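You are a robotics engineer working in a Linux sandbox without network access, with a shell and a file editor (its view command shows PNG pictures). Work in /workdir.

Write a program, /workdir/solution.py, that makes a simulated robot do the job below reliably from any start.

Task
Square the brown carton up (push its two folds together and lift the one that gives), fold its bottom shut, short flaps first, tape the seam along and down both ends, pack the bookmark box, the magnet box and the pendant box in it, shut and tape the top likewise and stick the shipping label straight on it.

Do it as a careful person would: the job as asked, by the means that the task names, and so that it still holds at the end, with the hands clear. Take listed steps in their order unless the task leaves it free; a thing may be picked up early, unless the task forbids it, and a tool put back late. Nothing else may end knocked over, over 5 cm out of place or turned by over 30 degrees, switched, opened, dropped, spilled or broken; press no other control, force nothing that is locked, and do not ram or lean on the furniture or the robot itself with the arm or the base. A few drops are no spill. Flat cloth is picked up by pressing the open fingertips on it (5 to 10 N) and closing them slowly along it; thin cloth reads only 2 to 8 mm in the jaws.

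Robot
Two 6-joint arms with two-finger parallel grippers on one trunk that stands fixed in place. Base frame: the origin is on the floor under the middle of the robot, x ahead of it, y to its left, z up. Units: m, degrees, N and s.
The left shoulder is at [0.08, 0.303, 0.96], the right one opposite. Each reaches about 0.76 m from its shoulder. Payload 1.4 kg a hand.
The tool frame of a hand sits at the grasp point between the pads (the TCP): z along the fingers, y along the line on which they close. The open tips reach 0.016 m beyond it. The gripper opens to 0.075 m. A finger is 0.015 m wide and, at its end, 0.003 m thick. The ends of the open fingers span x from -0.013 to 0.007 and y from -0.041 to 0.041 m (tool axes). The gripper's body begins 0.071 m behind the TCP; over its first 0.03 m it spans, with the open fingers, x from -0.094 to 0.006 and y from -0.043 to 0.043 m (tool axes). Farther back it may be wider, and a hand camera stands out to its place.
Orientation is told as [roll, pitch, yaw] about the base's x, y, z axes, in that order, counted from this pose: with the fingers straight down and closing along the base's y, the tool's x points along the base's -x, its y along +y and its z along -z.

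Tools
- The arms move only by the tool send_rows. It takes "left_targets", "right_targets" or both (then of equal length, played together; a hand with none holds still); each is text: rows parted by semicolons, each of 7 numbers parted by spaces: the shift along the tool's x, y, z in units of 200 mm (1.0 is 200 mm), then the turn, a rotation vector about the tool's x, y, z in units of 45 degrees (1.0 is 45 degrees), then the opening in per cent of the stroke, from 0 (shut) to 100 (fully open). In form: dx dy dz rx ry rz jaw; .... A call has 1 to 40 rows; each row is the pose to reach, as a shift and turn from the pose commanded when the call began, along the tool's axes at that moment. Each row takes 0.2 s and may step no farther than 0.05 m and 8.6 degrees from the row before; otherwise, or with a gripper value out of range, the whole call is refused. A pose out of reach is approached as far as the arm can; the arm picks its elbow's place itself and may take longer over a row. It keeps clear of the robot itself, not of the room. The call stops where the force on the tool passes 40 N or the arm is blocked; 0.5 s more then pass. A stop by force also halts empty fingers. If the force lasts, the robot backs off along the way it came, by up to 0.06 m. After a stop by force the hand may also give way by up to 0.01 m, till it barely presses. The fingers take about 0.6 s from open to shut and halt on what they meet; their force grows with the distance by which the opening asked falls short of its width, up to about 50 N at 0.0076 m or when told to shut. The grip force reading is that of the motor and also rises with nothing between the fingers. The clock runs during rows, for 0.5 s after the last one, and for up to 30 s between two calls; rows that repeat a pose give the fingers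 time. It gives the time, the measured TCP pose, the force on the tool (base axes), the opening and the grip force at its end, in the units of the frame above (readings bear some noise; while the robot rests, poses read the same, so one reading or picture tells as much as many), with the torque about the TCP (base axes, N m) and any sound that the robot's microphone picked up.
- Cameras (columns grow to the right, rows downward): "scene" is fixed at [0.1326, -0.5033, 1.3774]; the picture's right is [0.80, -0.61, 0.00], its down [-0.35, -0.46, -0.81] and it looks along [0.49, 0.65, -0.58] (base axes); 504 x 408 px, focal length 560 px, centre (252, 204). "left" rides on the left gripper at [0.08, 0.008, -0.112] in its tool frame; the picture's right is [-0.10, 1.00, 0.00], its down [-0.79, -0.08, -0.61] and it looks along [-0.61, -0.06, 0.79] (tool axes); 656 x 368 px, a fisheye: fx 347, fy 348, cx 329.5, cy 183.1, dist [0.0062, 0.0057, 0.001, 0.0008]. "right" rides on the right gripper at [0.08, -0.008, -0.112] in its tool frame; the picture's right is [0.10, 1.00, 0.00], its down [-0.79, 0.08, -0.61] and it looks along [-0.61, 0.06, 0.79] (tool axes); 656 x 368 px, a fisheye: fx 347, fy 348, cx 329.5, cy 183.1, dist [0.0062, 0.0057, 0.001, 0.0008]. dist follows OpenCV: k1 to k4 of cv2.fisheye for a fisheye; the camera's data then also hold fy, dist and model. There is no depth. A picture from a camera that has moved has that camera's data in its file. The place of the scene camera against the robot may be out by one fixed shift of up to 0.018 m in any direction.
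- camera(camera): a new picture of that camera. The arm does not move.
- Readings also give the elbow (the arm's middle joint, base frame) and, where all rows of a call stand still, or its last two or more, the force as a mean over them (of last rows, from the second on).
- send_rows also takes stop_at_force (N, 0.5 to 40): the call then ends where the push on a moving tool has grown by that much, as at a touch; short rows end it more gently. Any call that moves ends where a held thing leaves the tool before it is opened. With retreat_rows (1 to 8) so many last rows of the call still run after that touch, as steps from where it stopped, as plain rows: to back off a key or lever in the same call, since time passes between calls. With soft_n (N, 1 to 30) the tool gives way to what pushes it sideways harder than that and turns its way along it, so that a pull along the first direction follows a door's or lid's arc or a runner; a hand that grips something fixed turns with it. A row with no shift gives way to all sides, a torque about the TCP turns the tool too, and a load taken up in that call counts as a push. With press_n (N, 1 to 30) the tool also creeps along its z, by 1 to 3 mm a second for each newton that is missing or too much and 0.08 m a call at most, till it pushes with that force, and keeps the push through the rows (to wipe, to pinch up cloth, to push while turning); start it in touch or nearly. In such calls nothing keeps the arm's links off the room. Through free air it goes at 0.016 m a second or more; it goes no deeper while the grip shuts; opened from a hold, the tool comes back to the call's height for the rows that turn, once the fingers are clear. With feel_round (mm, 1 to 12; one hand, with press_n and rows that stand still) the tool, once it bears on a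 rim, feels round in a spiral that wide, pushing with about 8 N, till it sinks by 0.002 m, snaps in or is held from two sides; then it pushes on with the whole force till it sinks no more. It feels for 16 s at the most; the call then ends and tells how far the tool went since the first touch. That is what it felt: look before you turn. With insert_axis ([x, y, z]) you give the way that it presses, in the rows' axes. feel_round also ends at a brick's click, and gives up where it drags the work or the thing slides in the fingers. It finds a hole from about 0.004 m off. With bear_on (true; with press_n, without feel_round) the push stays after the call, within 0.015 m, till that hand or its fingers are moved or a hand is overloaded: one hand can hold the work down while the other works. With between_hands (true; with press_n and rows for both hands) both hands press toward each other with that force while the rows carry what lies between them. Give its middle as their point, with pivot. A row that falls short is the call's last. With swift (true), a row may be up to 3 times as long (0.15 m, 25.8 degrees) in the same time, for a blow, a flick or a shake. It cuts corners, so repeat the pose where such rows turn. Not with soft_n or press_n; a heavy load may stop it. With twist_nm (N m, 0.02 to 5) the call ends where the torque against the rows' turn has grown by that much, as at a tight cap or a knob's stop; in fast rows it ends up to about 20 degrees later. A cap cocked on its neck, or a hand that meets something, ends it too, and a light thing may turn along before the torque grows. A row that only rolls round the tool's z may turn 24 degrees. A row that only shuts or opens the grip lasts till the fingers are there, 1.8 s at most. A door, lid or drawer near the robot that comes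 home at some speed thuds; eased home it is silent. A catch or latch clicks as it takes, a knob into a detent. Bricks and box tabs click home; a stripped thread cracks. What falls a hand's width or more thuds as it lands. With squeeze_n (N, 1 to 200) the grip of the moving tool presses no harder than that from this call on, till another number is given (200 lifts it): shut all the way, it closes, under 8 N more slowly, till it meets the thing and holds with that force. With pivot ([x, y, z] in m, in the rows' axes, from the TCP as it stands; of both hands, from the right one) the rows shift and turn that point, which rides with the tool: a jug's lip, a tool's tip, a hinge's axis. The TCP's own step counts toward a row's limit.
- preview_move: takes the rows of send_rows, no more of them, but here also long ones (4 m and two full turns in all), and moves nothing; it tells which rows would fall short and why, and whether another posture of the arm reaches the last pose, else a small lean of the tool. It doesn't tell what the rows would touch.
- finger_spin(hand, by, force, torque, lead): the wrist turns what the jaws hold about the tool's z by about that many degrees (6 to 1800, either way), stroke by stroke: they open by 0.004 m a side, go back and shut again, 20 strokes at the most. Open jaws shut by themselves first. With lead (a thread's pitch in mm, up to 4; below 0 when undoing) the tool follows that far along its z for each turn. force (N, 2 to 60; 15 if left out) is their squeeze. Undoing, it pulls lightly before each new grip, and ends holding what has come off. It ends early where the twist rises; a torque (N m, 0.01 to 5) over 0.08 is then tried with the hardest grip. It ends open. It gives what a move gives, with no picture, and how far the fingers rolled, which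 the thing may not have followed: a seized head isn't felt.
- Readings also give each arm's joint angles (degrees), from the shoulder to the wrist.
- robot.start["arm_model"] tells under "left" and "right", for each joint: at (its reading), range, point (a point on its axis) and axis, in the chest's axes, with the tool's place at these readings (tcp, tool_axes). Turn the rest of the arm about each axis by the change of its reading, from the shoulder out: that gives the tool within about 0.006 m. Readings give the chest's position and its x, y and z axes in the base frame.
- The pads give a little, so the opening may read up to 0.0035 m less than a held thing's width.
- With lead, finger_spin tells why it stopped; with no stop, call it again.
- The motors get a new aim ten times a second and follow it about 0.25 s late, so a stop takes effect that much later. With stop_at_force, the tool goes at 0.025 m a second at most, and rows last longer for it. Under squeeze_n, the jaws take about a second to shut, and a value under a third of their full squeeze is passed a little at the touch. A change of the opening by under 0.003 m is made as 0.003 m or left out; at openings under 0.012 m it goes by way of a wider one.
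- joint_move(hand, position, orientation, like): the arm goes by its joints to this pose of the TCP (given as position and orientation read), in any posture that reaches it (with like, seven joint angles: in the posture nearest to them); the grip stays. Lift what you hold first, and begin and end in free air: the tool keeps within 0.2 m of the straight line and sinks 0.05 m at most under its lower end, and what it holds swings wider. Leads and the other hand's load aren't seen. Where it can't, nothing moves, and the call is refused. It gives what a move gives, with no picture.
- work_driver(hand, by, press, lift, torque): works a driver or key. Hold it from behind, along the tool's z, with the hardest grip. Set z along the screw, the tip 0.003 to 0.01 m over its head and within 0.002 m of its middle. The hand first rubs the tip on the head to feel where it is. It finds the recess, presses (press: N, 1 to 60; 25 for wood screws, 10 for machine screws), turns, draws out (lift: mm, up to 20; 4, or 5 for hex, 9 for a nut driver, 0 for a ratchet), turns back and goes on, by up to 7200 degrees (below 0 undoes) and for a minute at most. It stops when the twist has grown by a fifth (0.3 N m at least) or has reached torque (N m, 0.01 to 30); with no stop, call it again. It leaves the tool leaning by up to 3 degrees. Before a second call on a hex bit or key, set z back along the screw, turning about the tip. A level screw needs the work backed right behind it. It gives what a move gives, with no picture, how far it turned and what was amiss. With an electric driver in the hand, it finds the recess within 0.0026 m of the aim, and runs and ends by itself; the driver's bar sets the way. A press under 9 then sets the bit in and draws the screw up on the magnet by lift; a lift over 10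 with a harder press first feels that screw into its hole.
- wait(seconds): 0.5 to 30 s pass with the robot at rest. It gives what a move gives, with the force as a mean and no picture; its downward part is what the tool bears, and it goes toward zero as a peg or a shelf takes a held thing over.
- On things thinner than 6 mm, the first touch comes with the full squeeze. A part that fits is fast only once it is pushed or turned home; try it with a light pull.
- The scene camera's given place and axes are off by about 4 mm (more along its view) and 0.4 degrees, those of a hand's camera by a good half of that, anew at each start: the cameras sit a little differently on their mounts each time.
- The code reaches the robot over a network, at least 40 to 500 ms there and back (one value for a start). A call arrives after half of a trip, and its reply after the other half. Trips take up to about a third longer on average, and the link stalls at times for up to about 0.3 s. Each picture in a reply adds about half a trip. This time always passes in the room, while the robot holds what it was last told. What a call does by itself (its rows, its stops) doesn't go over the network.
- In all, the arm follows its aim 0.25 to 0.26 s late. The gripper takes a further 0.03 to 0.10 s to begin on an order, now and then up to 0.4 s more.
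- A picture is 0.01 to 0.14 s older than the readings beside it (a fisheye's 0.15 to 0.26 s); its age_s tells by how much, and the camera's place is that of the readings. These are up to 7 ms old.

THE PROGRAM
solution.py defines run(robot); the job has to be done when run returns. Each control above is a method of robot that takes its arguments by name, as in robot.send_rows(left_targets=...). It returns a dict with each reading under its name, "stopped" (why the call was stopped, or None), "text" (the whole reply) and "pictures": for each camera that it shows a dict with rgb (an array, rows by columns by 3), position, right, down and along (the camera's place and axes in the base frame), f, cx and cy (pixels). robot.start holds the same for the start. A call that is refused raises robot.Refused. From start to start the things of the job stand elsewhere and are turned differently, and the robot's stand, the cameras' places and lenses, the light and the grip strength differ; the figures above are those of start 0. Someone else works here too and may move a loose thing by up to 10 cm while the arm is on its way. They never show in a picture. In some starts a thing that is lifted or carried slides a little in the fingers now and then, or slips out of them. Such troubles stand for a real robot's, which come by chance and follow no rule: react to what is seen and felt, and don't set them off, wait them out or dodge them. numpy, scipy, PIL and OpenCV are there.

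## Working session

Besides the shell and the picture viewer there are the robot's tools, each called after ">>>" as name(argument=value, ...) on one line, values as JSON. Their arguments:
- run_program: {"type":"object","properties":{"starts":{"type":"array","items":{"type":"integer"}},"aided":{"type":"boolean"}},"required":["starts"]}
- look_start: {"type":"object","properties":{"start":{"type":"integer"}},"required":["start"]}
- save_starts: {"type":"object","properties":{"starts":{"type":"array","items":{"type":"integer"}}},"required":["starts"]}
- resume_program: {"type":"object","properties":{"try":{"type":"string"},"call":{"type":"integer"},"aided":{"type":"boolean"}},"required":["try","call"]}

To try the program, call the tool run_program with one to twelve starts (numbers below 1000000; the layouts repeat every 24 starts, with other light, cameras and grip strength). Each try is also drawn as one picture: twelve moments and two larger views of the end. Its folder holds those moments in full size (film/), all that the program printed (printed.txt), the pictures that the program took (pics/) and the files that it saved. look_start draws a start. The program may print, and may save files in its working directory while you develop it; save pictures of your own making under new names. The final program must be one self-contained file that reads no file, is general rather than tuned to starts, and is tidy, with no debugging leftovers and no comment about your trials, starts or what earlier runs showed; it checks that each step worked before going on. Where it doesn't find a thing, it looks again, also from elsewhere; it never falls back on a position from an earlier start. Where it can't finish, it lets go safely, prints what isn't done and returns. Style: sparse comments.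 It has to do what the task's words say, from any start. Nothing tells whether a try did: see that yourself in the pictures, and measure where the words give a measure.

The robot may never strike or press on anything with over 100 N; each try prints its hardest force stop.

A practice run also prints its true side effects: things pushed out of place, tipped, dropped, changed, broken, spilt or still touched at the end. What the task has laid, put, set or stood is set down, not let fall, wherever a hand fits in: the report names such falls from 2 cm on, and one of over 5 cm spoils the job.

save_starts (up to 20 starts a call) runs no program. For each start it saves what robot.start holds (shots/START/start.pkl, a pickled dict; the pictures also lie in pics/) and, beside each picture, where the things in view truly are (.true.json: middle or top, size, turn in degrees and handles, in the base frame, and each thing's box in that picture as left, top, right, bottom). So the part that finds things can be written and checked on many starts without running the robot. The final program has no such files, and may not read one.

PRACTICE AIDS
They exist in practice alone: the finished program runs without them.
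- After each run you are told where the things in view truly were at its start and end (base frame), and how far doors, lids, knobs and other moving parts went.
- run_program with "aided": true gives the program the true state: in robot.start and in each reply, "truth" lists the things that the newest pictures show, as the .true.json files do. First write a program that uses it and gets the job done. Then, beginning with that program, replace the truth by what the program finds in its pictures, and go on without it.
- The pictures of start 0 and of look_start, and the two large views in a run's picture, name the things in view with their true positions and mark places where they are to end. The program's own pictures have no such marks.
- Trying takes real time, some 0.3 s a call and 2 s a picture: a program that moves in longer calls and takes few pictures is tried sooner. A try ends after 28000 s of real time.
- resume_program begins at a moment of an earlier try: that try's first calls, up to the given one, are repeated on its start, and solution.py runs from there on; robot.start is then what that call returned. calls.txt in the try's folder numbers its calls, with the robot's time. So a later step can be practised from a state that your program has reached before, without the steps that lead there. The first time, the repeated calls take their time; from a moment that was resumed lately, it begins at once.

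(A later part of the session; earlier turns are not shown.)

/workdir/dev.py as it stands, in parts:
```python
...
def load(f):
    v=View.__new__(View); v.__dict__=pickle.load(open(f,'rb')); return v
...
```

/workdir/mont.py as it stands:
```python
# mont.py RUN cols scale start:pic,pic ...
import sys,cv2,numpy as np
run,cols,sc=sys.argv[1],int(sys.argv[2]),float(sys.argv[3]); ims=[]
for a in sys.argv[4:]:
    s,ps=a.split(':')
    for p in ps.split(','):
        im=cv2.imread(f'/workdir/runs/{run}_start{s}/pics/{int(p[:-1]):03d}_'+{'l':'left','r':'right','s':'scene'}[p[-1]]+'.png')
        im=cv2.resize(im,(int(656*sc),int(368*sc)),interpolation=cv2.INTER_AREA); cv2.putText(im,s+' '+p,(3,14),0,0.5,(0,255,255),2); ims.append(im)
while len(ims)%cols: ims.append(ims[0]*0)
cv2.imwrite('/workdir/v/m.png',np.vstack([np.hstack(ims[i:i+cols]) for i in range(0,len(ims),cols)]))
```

```bash
cd /workdir; python3 - <<'E'
import glob,os
num=lambda f:int(os.path.basename(f).split('_')[0])
for s in (128,131,121):
    fs=sorted(glob.glob(f'/workdir/runs/123_start{s}/pics/*.png'),key=num)
    print(s,' '.join(f"{num(f)}{f.split('_')[-1][0]}" for f in fs if num(f)>60))
E
cat dry.py
```

```text
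128 61r 65r 69r 73r 76r 79s 84r 88r 101r 105r 108r 123l 126r 130s 174r 177l 189r 192l 195l 198r 232l 235r 238r 246l 280l 284r 294r 298l 301l 304r 315r 318l 325l 328r 333r 336r 344r 353r 362r 370r 379r 387r 396r 404r 413r 421r 430r 441l 444r 448r 452r 460r 468r 477r 485r 494r 502r 510r 519r 527r 536r 544r 555l 558r 563r 566r 574r 582r 591r 599r 607r 616r 624r 632r 641r 649r 657r
131 62r 66r 69r 73r 75s 80r 84r 98r 102r 105r 119l 122r 126s 164r 168l 179r 182l 185l 189r 223l 226r 229l 232r 236r 243l 277l 280r 283r 294r 297l 300l 304r 314r 318l 325l 328r 332r 336r 348r 351r 355l 368r 377r 380r 384l 389r 392r 404r 407r 410r 413r 423r 427r 430r 433r 437r 441l 445r 449l 453r 458l 462r 466l 470r 474l 478r 482l 486r 491l 495r 499l 503r 507l 511r 515l 519r 524l 528r 532l 538l 541r 545r 549r 553l 560l 563r 567r 571r 575l 579r 583l 587r 592l 596r 600l 604r 608l 612r 616l 620r 624l 628r 633r 637l 641r 645l 649r 653l 657r 661l
121 63r 67r 70r 74r 77s 82r 86r 99r 103r 106r 120l 123r 126s 166r 169l 181r 184l 187l 190r 224l 227r 230r 238l 271l 274r 285r 288l 292l 295r 305r 309l 316l 319r 323r 328l 340r 352r 355r 360l 363l 375r 387r 390r 394r 405r 408l 412r 422l 425r 458l 461r 464r 471l 503l 506r 509l 512r 515r 526r 531l 534l 537l 543l 556r
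# kinematic dry run of the whole job without vision: finds Python errors and planning failures
from dev import *
import dev, io, contextlib
from multiprocessing import Pool
L=pickle.load(open('layouts.pkl','rb'))
def synth(n):
    r=np.random.default_rng(n); ok=[k for k in range(24) if k!=22]; e=L[r.choice(ok)]['edge'][0,3]
    def one(get,turn):
        while True:
            l=L[r.choice(ok)]; T=get(l)
            if T is not None: return flat_pose(T[0,3]-l['edge'][0,3]+e+r.normal(0,0.01),T[1,3]+r.normal(0,0.015),heading(T[:3,0])+r.normal(0,turn))
    def pts(b): return placed(b.T,np.array([(x,y,0,0) for x in np.linspace(-1,1,15) for y in np.linspace(-1,1,15)])*(*b.half,0))
    tall=lambda b:Block(b.T,(*b.half[:2],1))
    while True:
        l=dict(carton=one(lambda l:l['carton'],5),label=one(lambda l:l['label'],4),gun=one(lambda l:l['gun'],4),boxes={k:one(lambda l:l['boxes'][k],200) for k in BOXES})
        G=[[Block(l['carton']@pose(FLAT_BULK[0]),FLAT_BULK[1])],[lying(l['label']@pose((0.015,0,0)),(0.14,0.1,0.07))],gun_blocks(l['gun'])]+[[lying(T,BOXES[k][1])] for k,T in l['boxes'].items()]
        if all(beside(pts(a),map(tall,B))>0.015 for A in G for B in G if A is not B for a in A) and all(pts(a)[:,0].min()>e-0.03*(A is G[0]) for A in G for a in A) and max(T[0,3] for T in [l['label'],*l['boxes'].values()])<0.73: break
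    l['edge']=flat_pose(e,apply(l['carton'],(0.075,0,0))[1],0); return l
class Bot:
    def __init__(s,n):
        s.start=pickle.load(open(f'shots/{n%24}/start.pkl','rb')); s.n=0; s.t=0; s.width=0; s.hold=set()
        s.T={h:arm_frames(h,vec(4-MIRROR[h]*45*(n==22),0,92,68,90,0))[-1] for h in HANDS}; s.o=dict.fromkeys(HANDS,0.0); s.start=dict(s.start,**s.reply())
    def reply(s):
        r={'stopped':None,'text':'','t':s.t,'heard':'rip'}
        for h in HANDS: r.update({h+'_position':s.T[h][:3,3],h+'_orientation':to_rpy(s.T[h][:3,:3]),h+'_opening':s.o[h],h+'_force':[0,0,0]})
        return r
    def wait(s,seconds): s.t+=seconds; s.n+=1; return s.reply()
    def send_rows(s,**k):
        s.n+=1; rows=0
        for h in HANDS:
            if h+'_targets' in k:
                R=k[h+'_targets'].split(';'); rows=len(R); x=np.array(R[-1].split(),float); assert rows<=40
                s.T[h]=s.T[h]@pose(x[:3]*0.2,expm(np.radians(x[3:6]*45))); want=x[6]*0.00075
                if want>0: s.o[h]=want; s.hold.discard(h)
                elif rows==7 and len(set(r.strip() for r in R))==1 and 'squeeze_n' in k: s.o[h]=s.width; s.hold.add(h)
                elif h not in s.hold: s.o[h]=0
        s.t+=rows*0.2+0.9; return s.reply()
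class V:
    def __init__(s,T,name): s.T=T; s.name=name
class Dry(Job):
    def __init__(s,n):
        Job.__init__(s,Bot(n)); l=L[n] if n<24 else synth(n); s.rig.look=lambda c,d=None:V(s.rig.at.get(c,np.eye(4))@pose(CAMERA),c)
        s.boxes=dict(l['boxes']); s.label=l['label']; s.carton=l['carton']; s.set_edge(l['edge'])
        s.gun=l['gun'] if l['gun'] is not None else flat_pose(s.edge[0,3]+0.24,min(-0.4,apply(s.carton,(0.26,0,0))[1]-0.12),0); s.widen()
    def survey(s): pass
    def seek(s,finder,name,hand,target,views=(),**w):
        if not views and not s.view_from(hand,target,**w): print('NOVIEW',name,hand)
        if name=='carton': return (V(None,hand),s.carton,0.0)
        if name.endswith(' box'): s.rig.robot.width=BOXES[name[:-4]][1][1]; return s.boxes[name[:-4]]
        s.rig.robot.width={'tape gun':0.0218,'label':0.0003}.get(name,0)
        return {'tape gun':s.gun,'label':s.label,'flat carton':s.carton}.get(name,True)
    def feel_table(s,poses): return both(lambda h:(0,0))
    def recognise(s,*f):
        s.carton=s.station; s.view_carton('right',None); s.view_carton('left',None); s.set_carton(s.station,TALL if TALL in f else LYING if s.form is UPTURNED else OPEN)
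    def tape_lies(s,*a): return True
    def lies_inside(s,name): s.view_from("right", apply(s.carton,(0,0,0.05)), (0.3, 0.36), (72, 90), show=apply(s.carton, INSIDE)); return True
    def meet_wall(s,a,h,l,f): s.roll((a,h,l,f,0 if a>0 else 180)); return a
    def roll(s,*k): Job.roll(s,*k); s.k=k[-1]; return True
    def roller(s): return vec(s.k[0],0,s.k[1]) if hasattr(s,'k') else np.zeros(3)
dev.box_field=lambda *a:None; dev.coverage=lambda *a:(lambda p:0); dev.white_at=lambda *a:True; dev.report=lambda j:None; dev.find_flat=lambda v:None
_k=[0]
def _fl(v,T,*r): return None if r else T
dev.fit_label=_fl; dev.true_gun=lambda j:""
def one(n):
    buf=io.StringIO(); t=time.time(); res='ok'
    with contextlib.redirect_stdout(buf):
        j=Dry(n)
        try:
            for name,step in j.steps(): print('STEP',name); j.attempt(step)
            res+=' D %s'%err(j.bending,None)
        except Failed as e: res=f'FAILED in {name}: {e} '+' '.join(f.name for f in traceback.extract_tb(e.__traceback__)[2:])
        except Exception: res=' '.join(f'{f.name}:{f.lineno}' for f in traceback.extract_tb(sys.exc_info()[2])[2:])+' '+repr(sys.exc_info()[1])
    odd=[];step=''
    for l in buf.getvalue().splitlines():
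        if l.startswith('STEP'): step=l[5:14]
        elif 'slid' in l: res+=' slid %.0f %.0f'%(lambda g:(g[0]*1000,g[1]))(eval(l.split('slid')[1].split(')')[0]+')'))
        elif 'label (' in l: res+=' '+l.split('label')[1].split('|')[0]
        elif 'OUT OF' in l or 'NOVIEW' in l or 'trouble' in l: odd.append(step+':'+l)
    return f'{n:2d} cpu {time.time()-t:.0f} sim {j.rig.robot.t:.0f} calls {j.rig.robot.n} {res}'+(f'\n     {len(odd)} odd: {odd[0]} .. {odd[-1]}' if odd else '')
if __name__=='__main__':
  with Pool(2) as p:
    for s in p.imap(one,[int(a) for a in sys.argv[1:]] or range(24)): print(s,flush=True)
```

View /workdir/runs/123_start131/film.png

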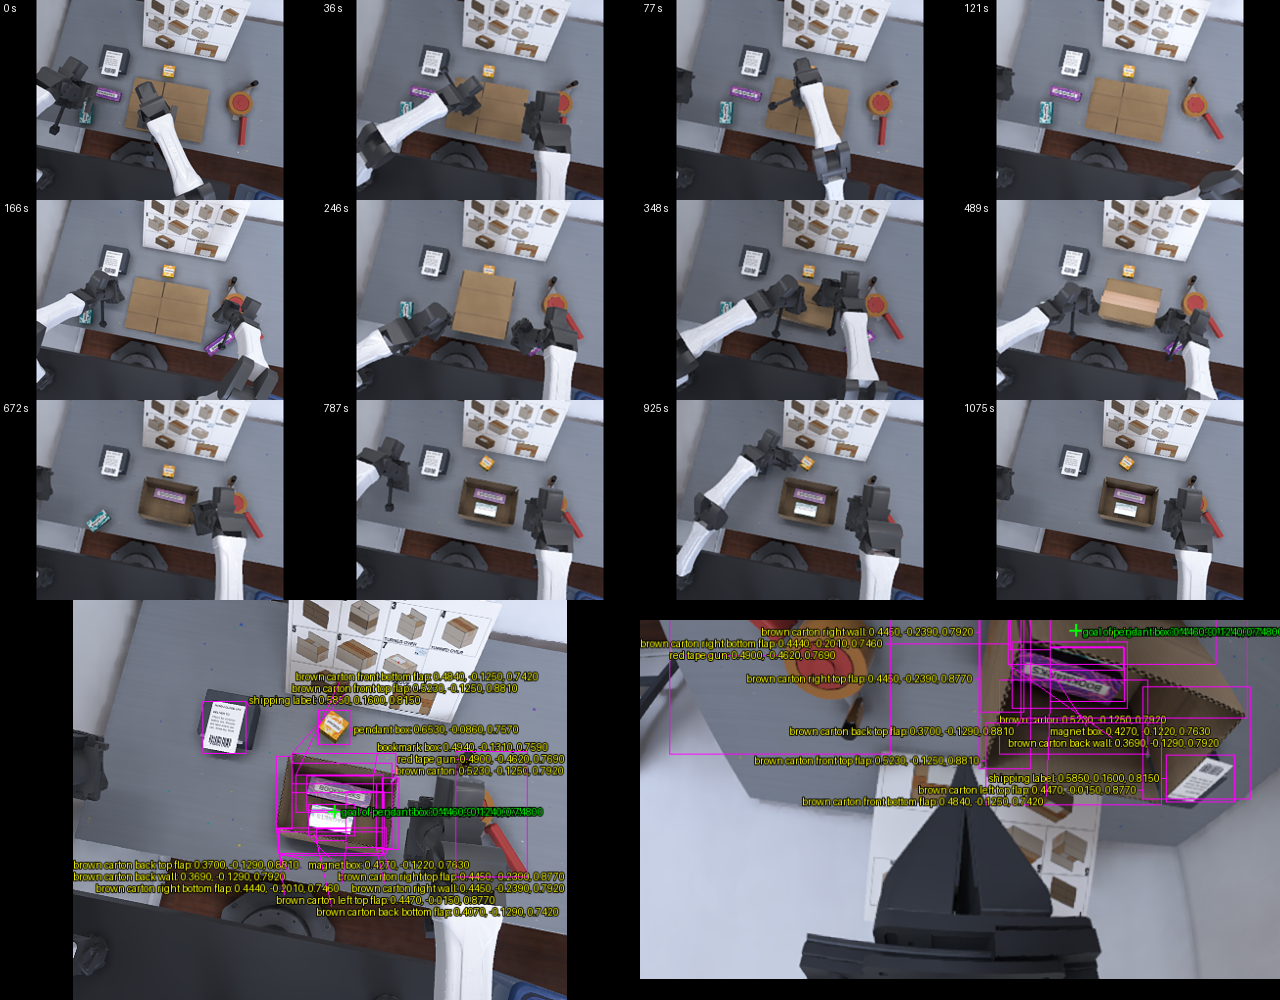

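```bash
cd /workdir && python3 mont.py 123 4 0.58 131:380r,384l,389r,392r,404r,407r,410r,413r,423r,427r,437r,441l,445r,449l 128:333r,336r,344r,353r,362r,370r; sed -n '286,312p' runs/123_start128/calls.txt | awk '{printf "%s:%s%s ", $1,$2,($4=="send_rows"?"":substr($4,1,1))}'; echo; python3 - <<'E'
import json
for s,ps in ((128,'333_right 336_right 344_right 353_right'),(131,'389_right 392_right 404_right 437_right 441_left 445_right 449_left')):
    for p in ps.split():
        d=json.load(open(f'/workdir/runs/123_start{s}/pics/{p}.json')); print(s,p,d['position'],d['along'],d.get('t'))
E
grep -n "def inspect" -A16 src/j_place.py | cut -d- -f2-; grep -n "def seek" -A14 src/j_place.py | cut -d- -f2-
```

```text
286:638.8 287:640.2 288:641.5w 289:641.8c 290:648.0 291:649.3w 292:649.6c 293:653.0 294:656.0 295:662.4 296:664.2 297:665.6 298:670.3 299:671.6w 300:671.9c 301:675.2 302:678.2 303:684.4 304:686.2 305:687.6 306:692.3 307:693.6w 308:694.0c 309:697.2 310:700.2 311:706.5 312:708.3 
128 333_right [0.2893, -0.3387, 1.0596] [0.3787, 0.7525, -0.5389] None
128 336_right [0.4485, 0.0643, 0.9609] [0.1844, 0.5528, -0.8126] None
128 344_right [0.4448, 0.0574, 0.9584] [0.1871, 0.5528, -0.8121] None
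128 353_right [0.4447, 0.0592, 0.9591] [0.1878, 0.5541, -0.811] None
131 389_right [0.2755, -0.3188, 1.0786] [0.6227, 0.5587, -0.5478] None
131 392_right [0.3035, 0.1659, 1.0301] [0.1791, 0.011, -0.9838] None
131 404_right [0.4339, -0.2051, 1.1263] [0.506, 0.3842, -0.7723] None
131 437_right [0.4436, -0.2009, 1.0196] [0.9076, 0.1429, -0.3947] None
131 441_left [0.3455, 0.2016, 1.0146] [0.6444, 0.034, -0.7639] None
131 445_right [0.4444, -0.2004, 1.0186] [0.9081, 0.1429, -0.3937] None
131 449_left [0.3462, 0.2036, 1.0154] [0.648, 0.0308, -0.7609] None
187:    def inspect(self, finder, old, name, hand, grasp, target, jaw, show=None):
        """Find a thing anew from close by, if possible with the hand already turned for its grasp."""
        T, views = tip_at(target, grasp[:3, :3], (-0.03, 0, 0.105)), []
        if unit(apply(T, CAMERA) - target)[2] > 0.65 and self.slack(hand, [T], self.blocks(), jaw, self.partner(hand)) > 0.012:
            self.travel(hand, T, jaw=jaw)
            views = [self.snapshot(hand)]
        try:
            return self.seek(lambda views: finder(views, old), name, hand, target, views, near=up(grasp, 0.08), show=show)
        except Failed:
            return self.hunt(finder, name, target)

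    def set_carton(self, T, form):
        self.carton, self.form = T, form
        self.bulk = ((0, 0, form.half[2]), form.half + 0.003)

    def view_carton(self, hand, finder):
        near = on_end(self.carton, hand, -0.02, self.form.height + 0.03, 20, off=0.05)
152:    def seek(self, finder, name, hand, target, views=(), **where):
        """Run a finder on the given pictures, then on new ones from further places."""
        views = list(views)
        found = finder(views) if views else None
        for attempt in range(4):
            if found is not None:
                return found
            if attempt == 2:
                where.update(distances=(0.3, 0.45), elevations=(35, 90))
            views += self.view_from(hand, target, avoid=views, **where)
            found = finder(views[-1:]) if views else None
            if found is None and attempt:
                found = finder(views + [self.rig.look("scene")])
        if found is None:
            raise Failed(f"the {name} is not to be seen")
```

View /workdir/v/m.png

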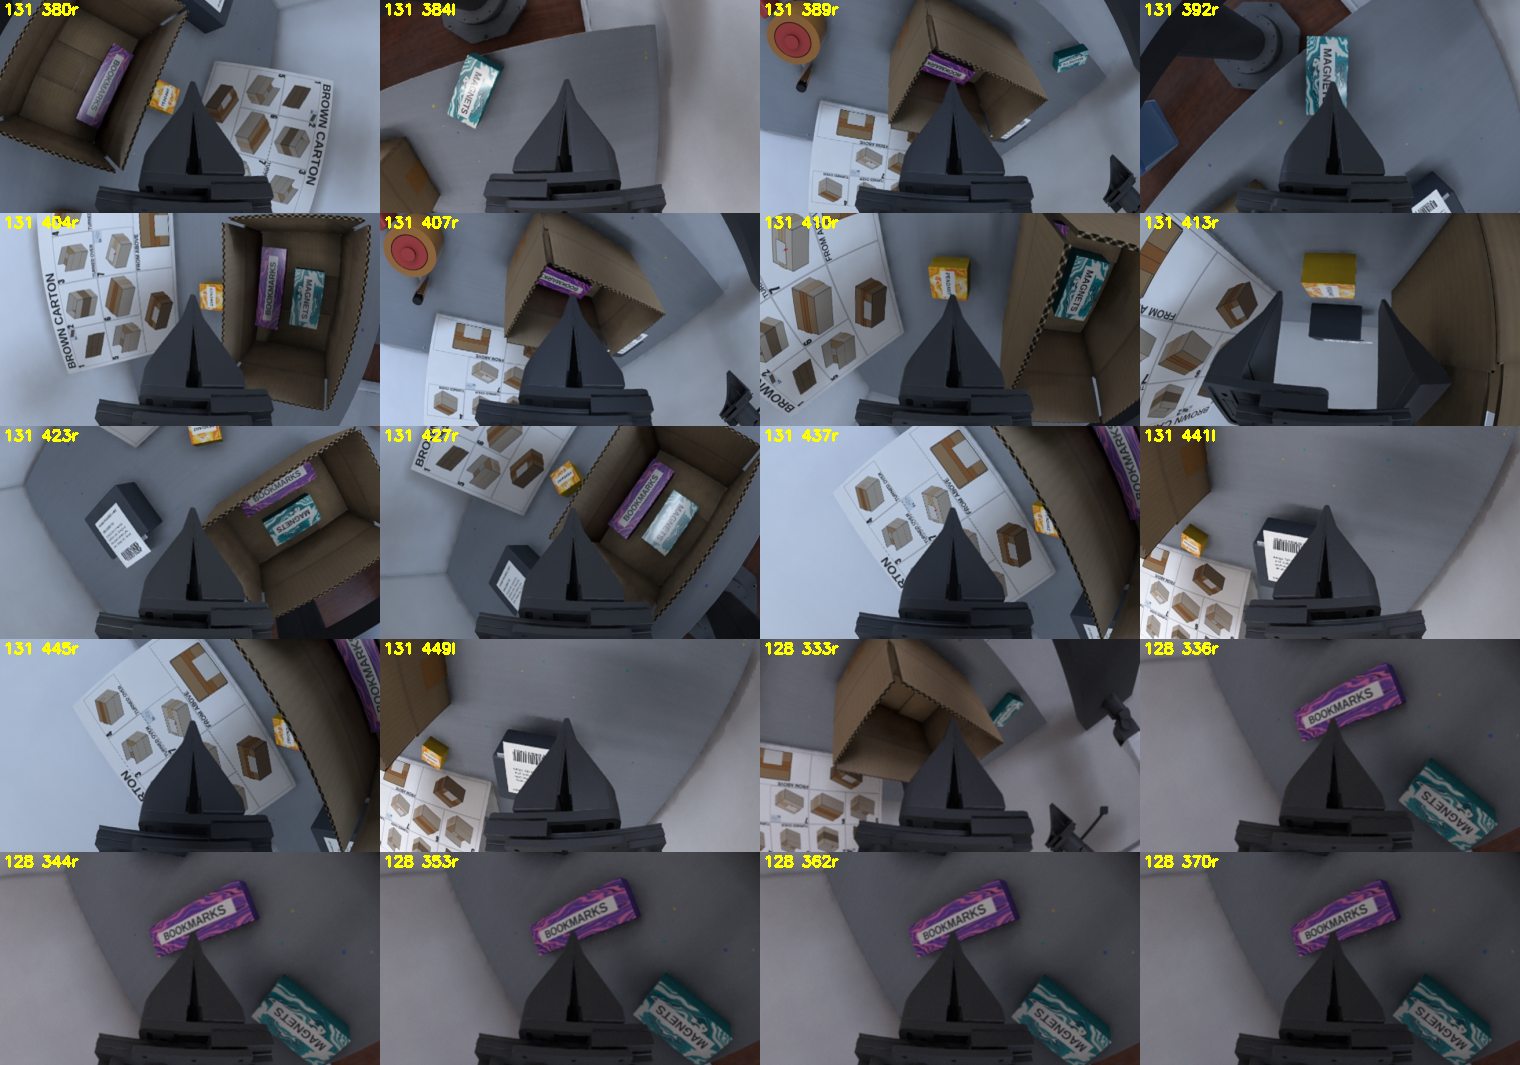

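```bash
cd /workdir && cat > solution.py <<'E'
import sys; sys.path.insert(0,'/workdir')
from dev import *
def run(robot):
    print(robot.start['text'])
    robot.camera(camera='right'); robot.camera(camera='scene')
E
grep -n "def view_from" -A40 src/j_place.py | cut -d- -f2-; sed -n 64,150p src/d_rig.py
```

```text
135:    def view_from(self, hand, target, distances=(0.22, 0.3), elevations=(50, 90), near=None, avoid=(), extra=(), show=None, side=EZ):
        """A picture of a point from its given side, in a posture close to near and far from the pictures in avoid."""
        blocks, partner = self.blocks() + list(extra), self.partner(hand)
        q = solve_arm(hand, self.rig.cmd[hand] if near is None else near)[0]

        def cost(T):
            eye = apply(T, CAMERA)
            return (np.abs(solve_arm(hand, T)[0] - q).max() + 600 * max(0, 0.52 - unit(eye - target) @ side)
                    + (0 if show is None else 250 * (1 - in_sight(T, show)))
                    + sum(1500 * max(0, 0.15 - norm(eye - v.T[:3, 3])) for v in avoid))

        for T in sorted(viewpoints(hand, target, distances, elevations, 4000, 0 if show is None else 32), key=cost):
            if self.slack(hand, [T], blocks, partner=partner) > 0.02:
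                self.travel(hand, T, jaw=0.0, extra=extra)
                return [self.snapshot(hand)]
        return []

    def seek(self, finder, name, hand, target, views=(), **where):
        """Run a finder on the given pictures, then on new ones from further places."""
        views = list(views)
        found = finder(views) if views else None
        for attempt in range(4):
            if found is not None:
                return found
            if attempt == 2:
                where.update(distances=(0.3, 0.45), elevations=(35, 90))
            views += self.view_from(hand, target, avoid=views, **where)
            found = finder(views[-1:]) if views else None
            if found is None and attempt:
                found = finder(views + [self.rig.look("scene")])
        if found is None:
            raise Failed(f"the {name} is not to be seen")
        return found

    def hunt(self, finder, name, near, views=(), extra=()):
        """Like seek, but all over the table, beginning near a point."""
        views = list(views)
        spots = [apply(self.edge, (x, y, 0)) for x in (0.1, 0.3) for y in (-0.58, -0.38, -0.14, 0.14, 0.36)]
        spots = [near] + sorted(spots, key=lambda spot: norm(spot - near))
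        found = finder(views) if views else None
        while found is None and spots:
        self.repose(view)
        for h in HANDS:
            if h != camera:
                view.hide_balls(arm_balls(h, self.at[h], self.opening(h)))
                view.hide_hull(apply(self.at[h], np.vstack(hand_hulls(self.opening(h)))))
        return view

    def repose(self, view):
        view.T = view.given @ self.mount[view.name]
        if view.name in HANDS:
            view.T = self.corrected(view.name, view.read) @ inv(view.read) @ view.T

    def wait(self, seconds):
        self.take(self.robot.wait(seconds=seconds))

    def play(self, tracks, **options):
        """Send per-hand lists of (pose, opening), one entry a row."""
        emptied = {h for h in self.gentle & set(tracks) if not self.held[h]}
        if emptied:
            options, self.gentle = {"squeeze_n": 200, **options}, self.gentle - emptied
        n = max(len(t) for t in tracks.values())
        tracks = {h: list(t) + [t[-1]] * (n - len(t)) for h, t in tracks.items()}
        size = math.ceil(n / math.ceil(n / 40))
        for first in range(0, n, size):
            args, sent = {}, {}
            for h, track in tracks.items():
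                rows, ask, back = [], self.asked[h], inv(self.asked[h])
                sent[h] = [(self.cmd[h], ask, self.jaw[h])]
                for T, jaw in track[first:first + size]:
                    if room(h, self.corrected(h, T, -1)) < 0: print("OUT OF REACH", h, solve_arm(h, T)[0].round())  # DEBUG
                    goal = within_reach(h, self.corrected(h, T, -1))
                    ask = blend(ask, goal, 1 / max(1.0, *np.divide(gap(ask, goal), (0.049, 8.5))))
                    D = back @ ask
                    row = [*D[:3, 3] / 0.2, *np.degrees(logm(D[:3, :3])) / 45, np.clip(jaw / STROKE * 100, 0, 100)]
                    rows.append(" ".join(f"{v:.5f}" for v in row))
                    sent[h].append((T, ask, jaw))
                args[h + "_targets"] = "; ".join(rows)
            reply = self.take(self.robot.send_rows(**args, **options))
            short = [(h, int(row), float(far), float(turn)) for h, row, far, turn in SHORT_ROW.findall(reply["text"]) if h in tracks]
            for h in tracks:
                self.cmd[h], self.asked[h], self.jaw[h] = sent[h][short[0][1] if short else -1]
            self.check_grips()
            if reply["stopped"]:
                self.wait(0.5)
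                self.resync(*HANDS)
                return reply["stopped"]
            # A row that falls short ends the call for both hands.
            for h, row, *missing in short:
                before = sent[h][row - 1][1]
                share = np.dot(missing, (1, 0.002)) / (np.dot(gap(before, self.asked[h]), (1, 0.002)) + 1e-6)
                self.asked[h] = blend(self.asked[h], before, min(share, 1.0))
                self.cmd[h] = self.corrected(h, self.asked[h])
            if short:
                return "out of reach"
        return None

    def move(self, speed=0.12, turn=35.0, hold=0, jaw=None, options=None, **paths):
        """Lead hands through lists of poses; lists of equal length are kept in step."""
        paths = {h: [self.cmd[h]] + (p if isinstance(p, list) else [p]) for h, p in paths.items()}
        legs = max(len(p) for p in paths.values())
        paths = {h: p + [p[-1]] * (legs - len(p)) for h, p in paths.items()}
        cost = [0.0]
        for i in range(1, legs):
            gaps = np.array([gap(p[i - 1], p[i]) for p in paths.values()])
            cost.append(cost[-1] + max(1e-6, (gaps / (min(speed * 0.2, 0.045), min(turn * 0.2, 8.0))).max()))
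        n = max(1, math.ceil(cost[-1]))
        marks = np.interp(np.arange(1, n + 1) * cost[-1] / n, cost, np.arange(legs))
        tracks = {}
        for h, p in paths.items():
            want = jaw.get(h, self.jaw[h]) if isinstance(jaw, dict) else self.jaw[h] if jaw is None else jaw
            tracks[h] = []
            for m in marks:
                i = min(int(m), legs - 2)
                tracks[h].append((blend(p[i], p[i + 1], m - i), want))
            tracks[h] += [tracks[h][-1]] * hold
        return self.play(tracks, **(options or {}))

    def grip(self, hand, squeeze):
        """Shut the jaws with this force; returns their opening."""
        self.play({hand: [(self.cmd[hand], 0.0)] * 7}, squeeze_n=squeeze)
        self.held[hand] = self.opening(hand)
        self.gentle.add(hand)
        return self.held[hand]

    def release(self, hand, width):
        self.play({hand: [(self.cmd[hand], width)] * 3})
        self.held[hand] = 0.0
```

>>> resume_program(try="123_start128", call=295, aided=true)

```text
start 128: the program ran to its end; ended at 663 s after 2 calls; force stops 0; side effects: none; picture: runs/124_start128/film.png
truly, at the start (base frame, m): brown carton middle [0.376, -0.109, 0.742], turned -71.0 degrees; bookmark box middle [0.515, 0.172, 0.751], turned -111.0 degrees; brown carton inside top [0.333, -0.123, 0.818], turned -71.0 degrees; magnet box middle [0.349, 0.135, 0.755], turned 18.0 degrees; pendant box middle [0.585, -0.11, 0.757], turned -163.0 degrees; shipping label middle [0.641, 0.085, 0.815], turned -63.0 degrees; brown carton front bottom flap middle [0.292, -0.138, 0.742], turned to 0.0 degrees (shut 90.0, open 0.0); brown carton left bottom flap middle [0.284, -0.103, 0.748], turned to 0.0 degrees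 (shut 90.0, open 0.0); brown carton left wall middle [0.364, -0.075, 0.748], turned to 2.0 degrees (shut 90.0, open 0.0); brown carton back wall middle [0.425, -0.25, 0.751], turned to 178.0 degrees (shut 90.0, open 0.0); brown carton back bottom flap middle [0.341, -0.279, 0.751], turned to 0.0 degrees (shut 90.0, open 0.0); brown carton right bottom flap middle [0.356, -0.311, 0.744], turned to -0.0 degrees (shut 90.0, open 0.0); brown carton front top flap middle [0.46, -0.079, 0.742], turned to 0.0 degrees (shut 90.0, open 0.0); brown carton left top flap middle [0.444, -0.048, 0.748], turned to 0.0 degrees (shut 90.0, open 0.0); brown carton back top flap middle [0.509, -0.221, 0.751], turned to 0.0 degrees (shut 90.0, open 0.0); label feeder middle [0.664, 0.097, 0.777], turned -63.0 degrees
truly, at the end (base frame, m): brown carton middle [0.506, -0.147, 0.792], turned -91.0 degrees; bookmark box middle [0.515, 0.172, 0.751], turned -111.0 degrees; brown carton inside top [0.429, -0.145, 0.748], turned -91.0 degrees; magnet box middle [0.349, 0.135, 0.755], turned 18.0 degrees; pendant box middle [0.374, -0.473, 0.757], turned 88.0 degrees; shipping label middle [0.641, 0.085, 0.815], turned -63.0 degrees; label feeder middle [0.664, 0.097, 0.777], turned -63.0 degrees; brown carton left wall middle [0.431, -0.036, 0.792], turned to 87.5 degrees (shut 90.0, open 0.0); brown carton left top flap middle [0.431, -0.036, 0.877], turned to -0.0 degrees (shut 90.0, open 0.0); brown carton left bottom flap middle [0.432, -0.075, 0.746], turned to 90.0 degrees (shut 90.0, open 0.0); brown carton front bottom flap middle [0.468, -0.146, 0.742], turned to 90.3 degrees (shut 90.0, open 0.0); brown carton front top flap middle [0.505, -0.147, 0.881], turned to 1.0 degrees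 (shut 90.0, open 0.0); brown carton back bottom flap middle [0.39, -0.151, 0.742], turned to 90.2 degrees (shut 90.0, open 0.0); brown carton back wall middle [0.352, -0.15, 0.792], turned to 92.5 degrees (shut 90.0, open 0.0); brown carton back top flap middle [0.353, -0.15, 0.881], turned to 0.8 degrees (shut 90.0, open 0.0); brown carton right wall middle [0.427, -0.26, 0.792], turned to 87.5 degrees (shut 90.0, open 0.0)
truly, parts that move: brown carton front bottom flap turns from 90 (shut) to 0 (open) degrees: 0 at the start, -0.2 to 90.3 on the way, 90.3 at the end; brown carton left bottom flap turns from 90 (shut) to 0 (open) degrees: 0 at the start, 0 to 152.9 on the way, 90 at the end; brown carton left wall turns from 90 (shut) to 0 (open) degrees: 2 at the start, 2 to 135 on the way, 87.5 at the end; brown carton back wall turns from 90 (shut) to 0 (open) degrees: 178 at the start, 45 to 178 on the way, 92.5 at the end; brown carton back bottom flap turns from 90 (shut) to 0 (open) degrees: 0 at the start, -0.1 to 90.3 on the way, 90.2 at the end; brown carton right bottom flap turns from 90 (shut) to 0 (open) degrees: -0 at the start, -0 to 140.4 on the way, 90 at the end; brown carton front top flap turns from 90 (shut) to 0 (open) degrees: 0 at the start, 0 to 1.4 on the way, 1 at the end; brown carton left top flap turns from 90 (shut) to 0 (open) degrees: 0 at the start, 0 to 0 on the way, -0 at the end
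t: 662.4
left_position: [0.3865, 0.2623, 1.0455]
left_orientation: [-0.8, -25.0, -5.0]
left_force: [0.7, -0.1, -0.3]
left_mean force: [0.56, -0.28, -0.29]
left_torque: [-0.02, -0.02, 0.01]
left_opening: 0.0
left_gripper_force: 43.3
left_joint angles: [6.3, 0.4, 0.0, 90.1, 64.5, 89.7, 1.2]
left_elbow: [0.082, 0.298, 1.2238]
right_position: [0.5174, 0.1668, 0.7752]
right_orientation: [-2.5, -48.8, 72.4]
right_force: [-2.0, -1.8, 0.4]
right_mean force: [-0.75, -0.75, 0.41]
right_torque: [0.01, -0.02, 0.01]
right_opening: 0.0
right_gripper_force: 5.9
right_joint angles: [41.9, 72.1, 0.0, 48.1, 14.3, 69.9, -20.9]
right_elbow: [0.2619, -0.1192, 1.041]
right joints allow a turn about the tool's z of: [140.0, -90.0]
chest position: [0.0001, 0.0001, 0.9601]
chest axes: [[1.0, 0.0, 0.0], [0.0, 1.0, 0.0], [0.0, 0.0, 1.0]]
```

```bash
cd /workdir && sed -n 90,133p src/j_place.py; grep -n "def route\|def plan" -A45 src/e_space.py | cut -d- -f2-; grep -n "def in_sight" -A12 src/*.py | cut -d- -f3-;  grep -n "def viewpoints" -A22 src/*.py | cut -d- -f3-
```

```text
            if least > 0 and beside(balls, BODY) < 0.045:
                least = min(least, beside(self.as_read(hand, T, jaw, LINK_BALLS), BODY))
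        return least

    def as_read(self, hand, T, jaw, shapes=GUARD_BALLS):
        """An arm where the robot, which keeps clear of itself by its own readings, takes it to be."""
        return arm_balls(hand, self.rig.corrected(hand, T, -1), jaw, shapes)

    def partner(self, hand):
        """The other arm: where it is, and where the robot takes it to be from this one."""
        h, rig = other(hand), self.rig
        balls = np.vstack([arm_balls(h, rig.at[h], rig.jaw[h]),
                           arm_balls(h, rig.read[h], rig.jaw[h]) + (rig.at[hand] - rig.read[hand])[:, 3]])
        return balls if self.load[h] is None else np.vstack([balls, placed(rig.at[h], self.load[h])])

    def travel(self, hand, goal, jaw=None, extra=()):
        rig, load, blocks, stops = self.rig, self.load[hand], self.blocks() + list(extra), 0
        for attempt in range(5):
            way = free_way(hand, rig.cmd[hand], goal, blocks, self.partner(hand), load, rig.jaw[hand] if jaw is None else jaw, stops)
            stop = rig.move(speed=0.2 if load is None else 0.14, turn=40, jaw=jaw, **{hand: way})
            off = gap(rig.at[hand], goal)
            held_up = stop or off[0] > 0.035 or off[1] > 10
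            if off[0] > 0.005 and load is None or held_up: print("  travel off", hand, stop, np.round(off, 3), (rig.at[hand] - goal)[:3, 3])  # DEBUG
            if not held_up and (off[0] < 0.008 or load is not None or attempt > stops):
                return
            if not stop:
                rig.resync(hand)
            if held_up:
                stops += 1
                steps = [shifted(rig.cmd[hand], 0.025 * unit(d)) for d in itertools.product((-1, 0, 1), (-1, 0, 1), (0, 1)) if any(d)]
                rig.move(speed=0.06, **{hand: max(steps, key=lambda T: self.slack(hand, [T], blocks, rig.jaw[hand], self.partner(hand)))})
        raise Failed(f"the {hand} arm does not get through")

    def rest(self, *hands):
        for h in hands:
            if max(gap(self.rig.cmd[h], self.posture(h))) > 0.01:
                self.travel(h, self.posture(h), jaw=0.0)

    def back_off(self):
        self.rig.move(speed=0.06, **{h: up(self.rig.at[h], 0.04) for h in HANDS})

    def snapshot(self, hand):
        self.rig.wait(0.5)
        return self.rig.look(hand)
src/h_calib.py:12:def in_sight(T, points):
    """The share of the points that the camera of a hand at T sees past its shut fingers."""
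    x, y, z = ((apply(inv(T), points) - CAMERA) @ rot(EY, -37.7)).T
    aside, rise = np.abs(np.degrees(np.arctan2(y, z))), np.degrees(np.arctan2(x, np.hypot(y, z)))
    return ((aside < 48) & (rise < 26) & (rise > -13) & (aside > 0.75 * (14 - rise))).mean()


def viewpoints(hand, target, distances, elevations, count, aside=0.0):
    dice = np.random.default_rng(1)
    for _ in range(count):
        up, round_, roll = dice.uniform(*elevations), dice.uniform(0, 360), dice.uniform(0, 360)
        ray = vec(cos(up) * cos(round_), cos(up) * sin(round_), sin(up))
        down = rot(ray, roll) @ np.cross(ray, EX + EY * 0.1)
src/h_calib.py:19:def viewpoints(hand, target, distances, elevations, count, aside=0.0):
    dice = np.random.default_rng(1)
    for _ in range(count):
        up, round_, roll = dice.uniform(*elevations), dice.uniform(0, 360), dice.uniform(0, 360)
        ray = vec(cos(up) * cos(round_), cos(up) * sin(round_), sin(up))
        down = rot(ray, roll) @ np.cross(ray, EX + EY * 0.1)
        T = looking(target + ray * dice.uniform(*distances), target, down, dice.uniform(-aside, aside))
        if room(hand, T) > 10:
            yield T


def varied(hand, poses, count, start):
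    """Poses that differ most in their joint angles, in a handy order."""
    Q = np.array([solve_arm(hand, T)[0] for T in poses])
    spread = Q / vec(12, 25, 25, 30, 25, 45)
    picks = [int(np.linalg.norm(spread - spread.mean(0), axis=1).argmin())]
    while len(picks) < min(count, len(poses)):
        picks.append(int(np.linalg.norm(spread[:, None] - spread[picks], axis=-1).min(1).argmax()))
    order, q = [], solve_arm(hand, start)[0]
    while picks:
        picks.sort(key=lambda i: -np.abs(Q[i] - q).max())
        order.append(picks.pop())
        q = Q[order[-1]]
```

```bash
cd /workdir && ls runs/124_start128/pics | tail -5; python3 - <<'E'
import cv2,glob,numpy as np
r=cv2.imread(sorted(glob.glob('runs/124_start128/pics/*right.png'))[-1]); s=cv2.imread(sorted(glob.glob('runs/124_start128/pics/*scene.png'))[-1])
f=cv2.imread(sorted(glob.glob('runs/124_start128/film/*'))[-1])
cv2.imwrite('v/m.png',np.hstack([r,cv2.resize(s,(455,368))]))
E
grep -n "def feel_table" -A26 src/*.py | cut -d- -f3-; grep -h "pick " runs/1[01]*/log.txt | awk '{ for(i=1;i<=NF;i++) if($i=="pick"){n=$(i+1); l=$(i+3); h=$(i+6)}; print n,l,h}' | sort | uniq -c | sort -k2,2 -k3,3n | awk '{printf "%s %s %s:%s; ",$2,$3,$4,$1}'
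```

```text
342_right.json
342_right.png
343_scene.json
343_scene.png
src/m_job.py:102:    def feel_table(self, poses):
        """How far above or below these poses each hand meets the table: as measured, and as commanded."""
        rig, found = self.rig, {}
        rig.move(speed=0.06, **{h: up(T, 0.012) for h, T in poses.items()})
        rig.move(speed=0.02, hold=1, **{h: up(T, 0.008) for h, T in poses.items()})
        first = both(lambda h: (rig.at[h][2, 3] - rig.cmd[h][2, 3], rig.force(h)[2]))
        for height in np.arange(0.007, -0.018, -0.0012):
            todo = [h for h in poses if h not in found]
            if not todo:
                return found
            rig.move(hold=1, **{h: up(poses[h], height) for h in todo})
            for h in todo:
                lag, force = np.subtract((rig.at[h][2, 3] - rig.cmd[h][2, 3], rig.force(h)[2]), first[h])
                if lag > 0.0012 and force > 2 or force > 7:
                    found[h] = (rig.at[h][2, 3] - poses[h][2, 3], height)
        raise Failed("the table is not felt")

    def reach_folds(self, angle):
        """Bring the hands over the folds, and once more if the flat carton seems to have moved meanwhile."""
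        for check in (self.form is None, False):
            for h in HANDS:
                self.travel(h, before_fold(self.carton, h, 0.05, angle), jaw=0.0)
            seen = find_flat([self.rig.look("scene")]) if check else None
            if seen is None or not 0.025 < gap(seen, self.carton)[0] < 0.14:
                return
            print("   seems moved", gap(seen, self.carton))  # DEBUG
            if self.find_flat_again() > 0.02:
bookmark -14, r:16; bookmark -12, r:1; bookmark -12, l:3; bookmark -7, r:14; bookmark 0, l:6; bookmark 0, r:13; bookmark 12, r:1; bookmark 12, l:3; bookmark 24, l:1; bookmark 24, r:1; bookmark 36, l:1; bookmark 36, r:8; bookmark 44, r:1; bookmark 44, l:2; bookmark 50, r:6; magnet -14, r:15; magnet -12, l:1; magnet -12, r:6; magnet -7, r:14; magnet 0, r:13; magnet 0, l:21; magnet 12, r:1; magnet 24, l:2; magnet 36, l:3; magnet 50, l:1; pendant -14, r:14; pendant -12, l:2; pendant -12, r:7; pendant -7, r:16; pendant 0, l:4; pendant 0, r:12; pendant 12, l:2; pendant 24, r:3; pendant 36, r:4; pendant 44, r:4; pendant 50, l:2; pendant 50, r:10; 
```

View /workdir/v/m.png

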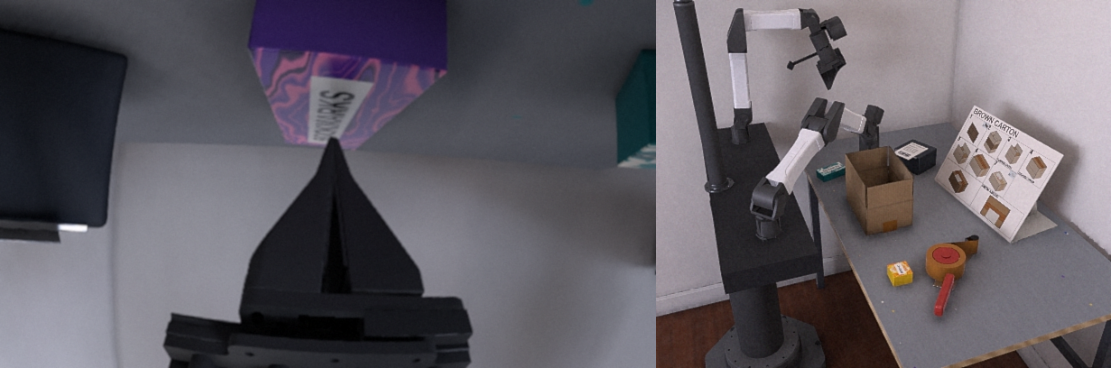

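>>> save_starts(starts=[128,131])

```text
shots/128: start.pkl, pics/000_scene.true.json, pics/000_right.true.json, pics/000_left.true.json
shots/131: start.pkl, pics/000_scene.true.json, pics/000_right.true.json, pics/000_left.true.json
```

```bash
cd /workdir && sed -n 1,30p src/c_cam.py; grep -n "def survey" -A40 src/m_job.py | cut -d- -f2-; grep -n "def clearance\|def beside" -A9 src/e_space.py | cut -d- -f2-; grep -n "def looking" -A7 src/h_calib.py | cut -d- -f2-; grep -n "def climb" -A14 src/*.py | cut -d- -f3-; grep -n "def coverage" -A16 src/*.py | cut -d- -f3-
```

```text
# ---------------------------------------------------------------- cameras

HUES = {"brown": (-60, 17, 0.3), "floor": (-29, 11, 0.4), "red": (-5, 14, 0.65), "tape": (-58, 12, 0.75),
        "yellow": (-78, 11, 0.9), "purple": (52, 22, 0.45), "teal": (180, 25, 0.45)}


def sample(image, uv, outside=0.0):
    uv = np.asarray(uv, np.float32)
    flat = uv.reshape(len(uv), -1, 2)
    return cv2.remap(image, flat, None, cv2.INTER_LINEAR, borderValue=outside).reshape(uv.shape[:-1])


def filled(image, size):
    kernel = cv2.getStructuringElement(cv2.MORPH_ELLIPSE, (size | 1,) * 2)
    return cv2.morphologyEx(image.astype(np.float32), cv2.MORPH_CLOSE, kernel)


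class View:
    """One picture with its lens and its camera's pose (x right, y down, z along)."""

    def __init__(self, data, cast=None):
        self.rgb = np.ascontiguousarray(data["rgb"], dtype=np.uint8)
        U, _, V = np.linalg.svd(np.column_stack([data["right"], data["down"], data["along"]]))
        self.T = pose(data["position"], U @ V)
        self.f = vec(data["f"], data.get("fy", data["f"]))
        self.c = vec(data["cx"], data["cy"])
        self.fisheye = data.get("model") == "fisheye"
        self.dist = np.asarray(data.get("dist", np.zeros(4)), float)
        self.hidden = np.zeros(self.rgb.shape[:2], np.float32)
        self.balance(cast)
58:def clearance(balls, blocks):
    gaps = [balls[:, 2] - TABLE] + [b.distance(balls[:, :3]) for b in blocks]
    return float((np.min(gaps, 0) - balls[:, 3]).min())


def apart(a, b):
    d = np.linalg.norm(a[:, None, :3] - b[None, :, :3], axis=-1)
    return float((d - a[:, None, 3] - b[None, :, 3]).min())


6:def looking(eye, target, down, aside=0.0):
    """The tool pose whose camera stands at eye and shows the target at the fingertips, or that far aside."""
    R = aim(np.subtract(target, eye), -np.asarray(down, float)) @ rot(EX, aside) @ rot(EY, 29)
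    return pose(eye - R @ CAMERA, R)


def in_sight(T, points):
    """The share of the points that the camera of a hand at T sees past its shut fingers."""
src/f_fit.py:57:def climb(score, x, moves):
    """The best score near x and where it is, by ever smaller moves."""
    best = score(x)
    for size in (4, 2, 1, 0.5):
        for _ in range(30):
            value, trial = highest((score(x + s * d), x + s * d) for s in (-size, size) for d in moves)
            if value <= best:
                break
            best, x = value, trial
    return best, x


def strand(a, b, *normals, step=0.006):
    """Rows (point, tangent, normal, second normal) along an edge, short of its ends."""
    a, b = np.asarray(a, float), np.asarray(b, float)
src/f_fit.py:45:def coverage(view, field, shrink):
    """A function that tells how well the hull of some points covers the field and nothing else."""
    weight = cv2.resize((field - 0.45) * (1 - view.hidden), None, fx=1 / shrink, fy=1 / shrink, interpolation=cv2.INTER_AREA)

    def score(points):
        mask, uv = np.zeros(weight.shape, np.uint8), np.clip(view.project(points), -500, 1200)
        cv2.fillConvexPoly(mask, cv2.convexHull((((uv + 0.5) / shrink - 0.5) * 16).astype(np.int32)), 1, shift=4)
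        return float(weight[mask > 0].sum())

    return score


def climb(score, x, moves):
    """The best score near x and where it is, by ever smaller moves."""
    best = score(x)
    for size in (4, 2, 1, 0.5):
        for _ in range(30):
```

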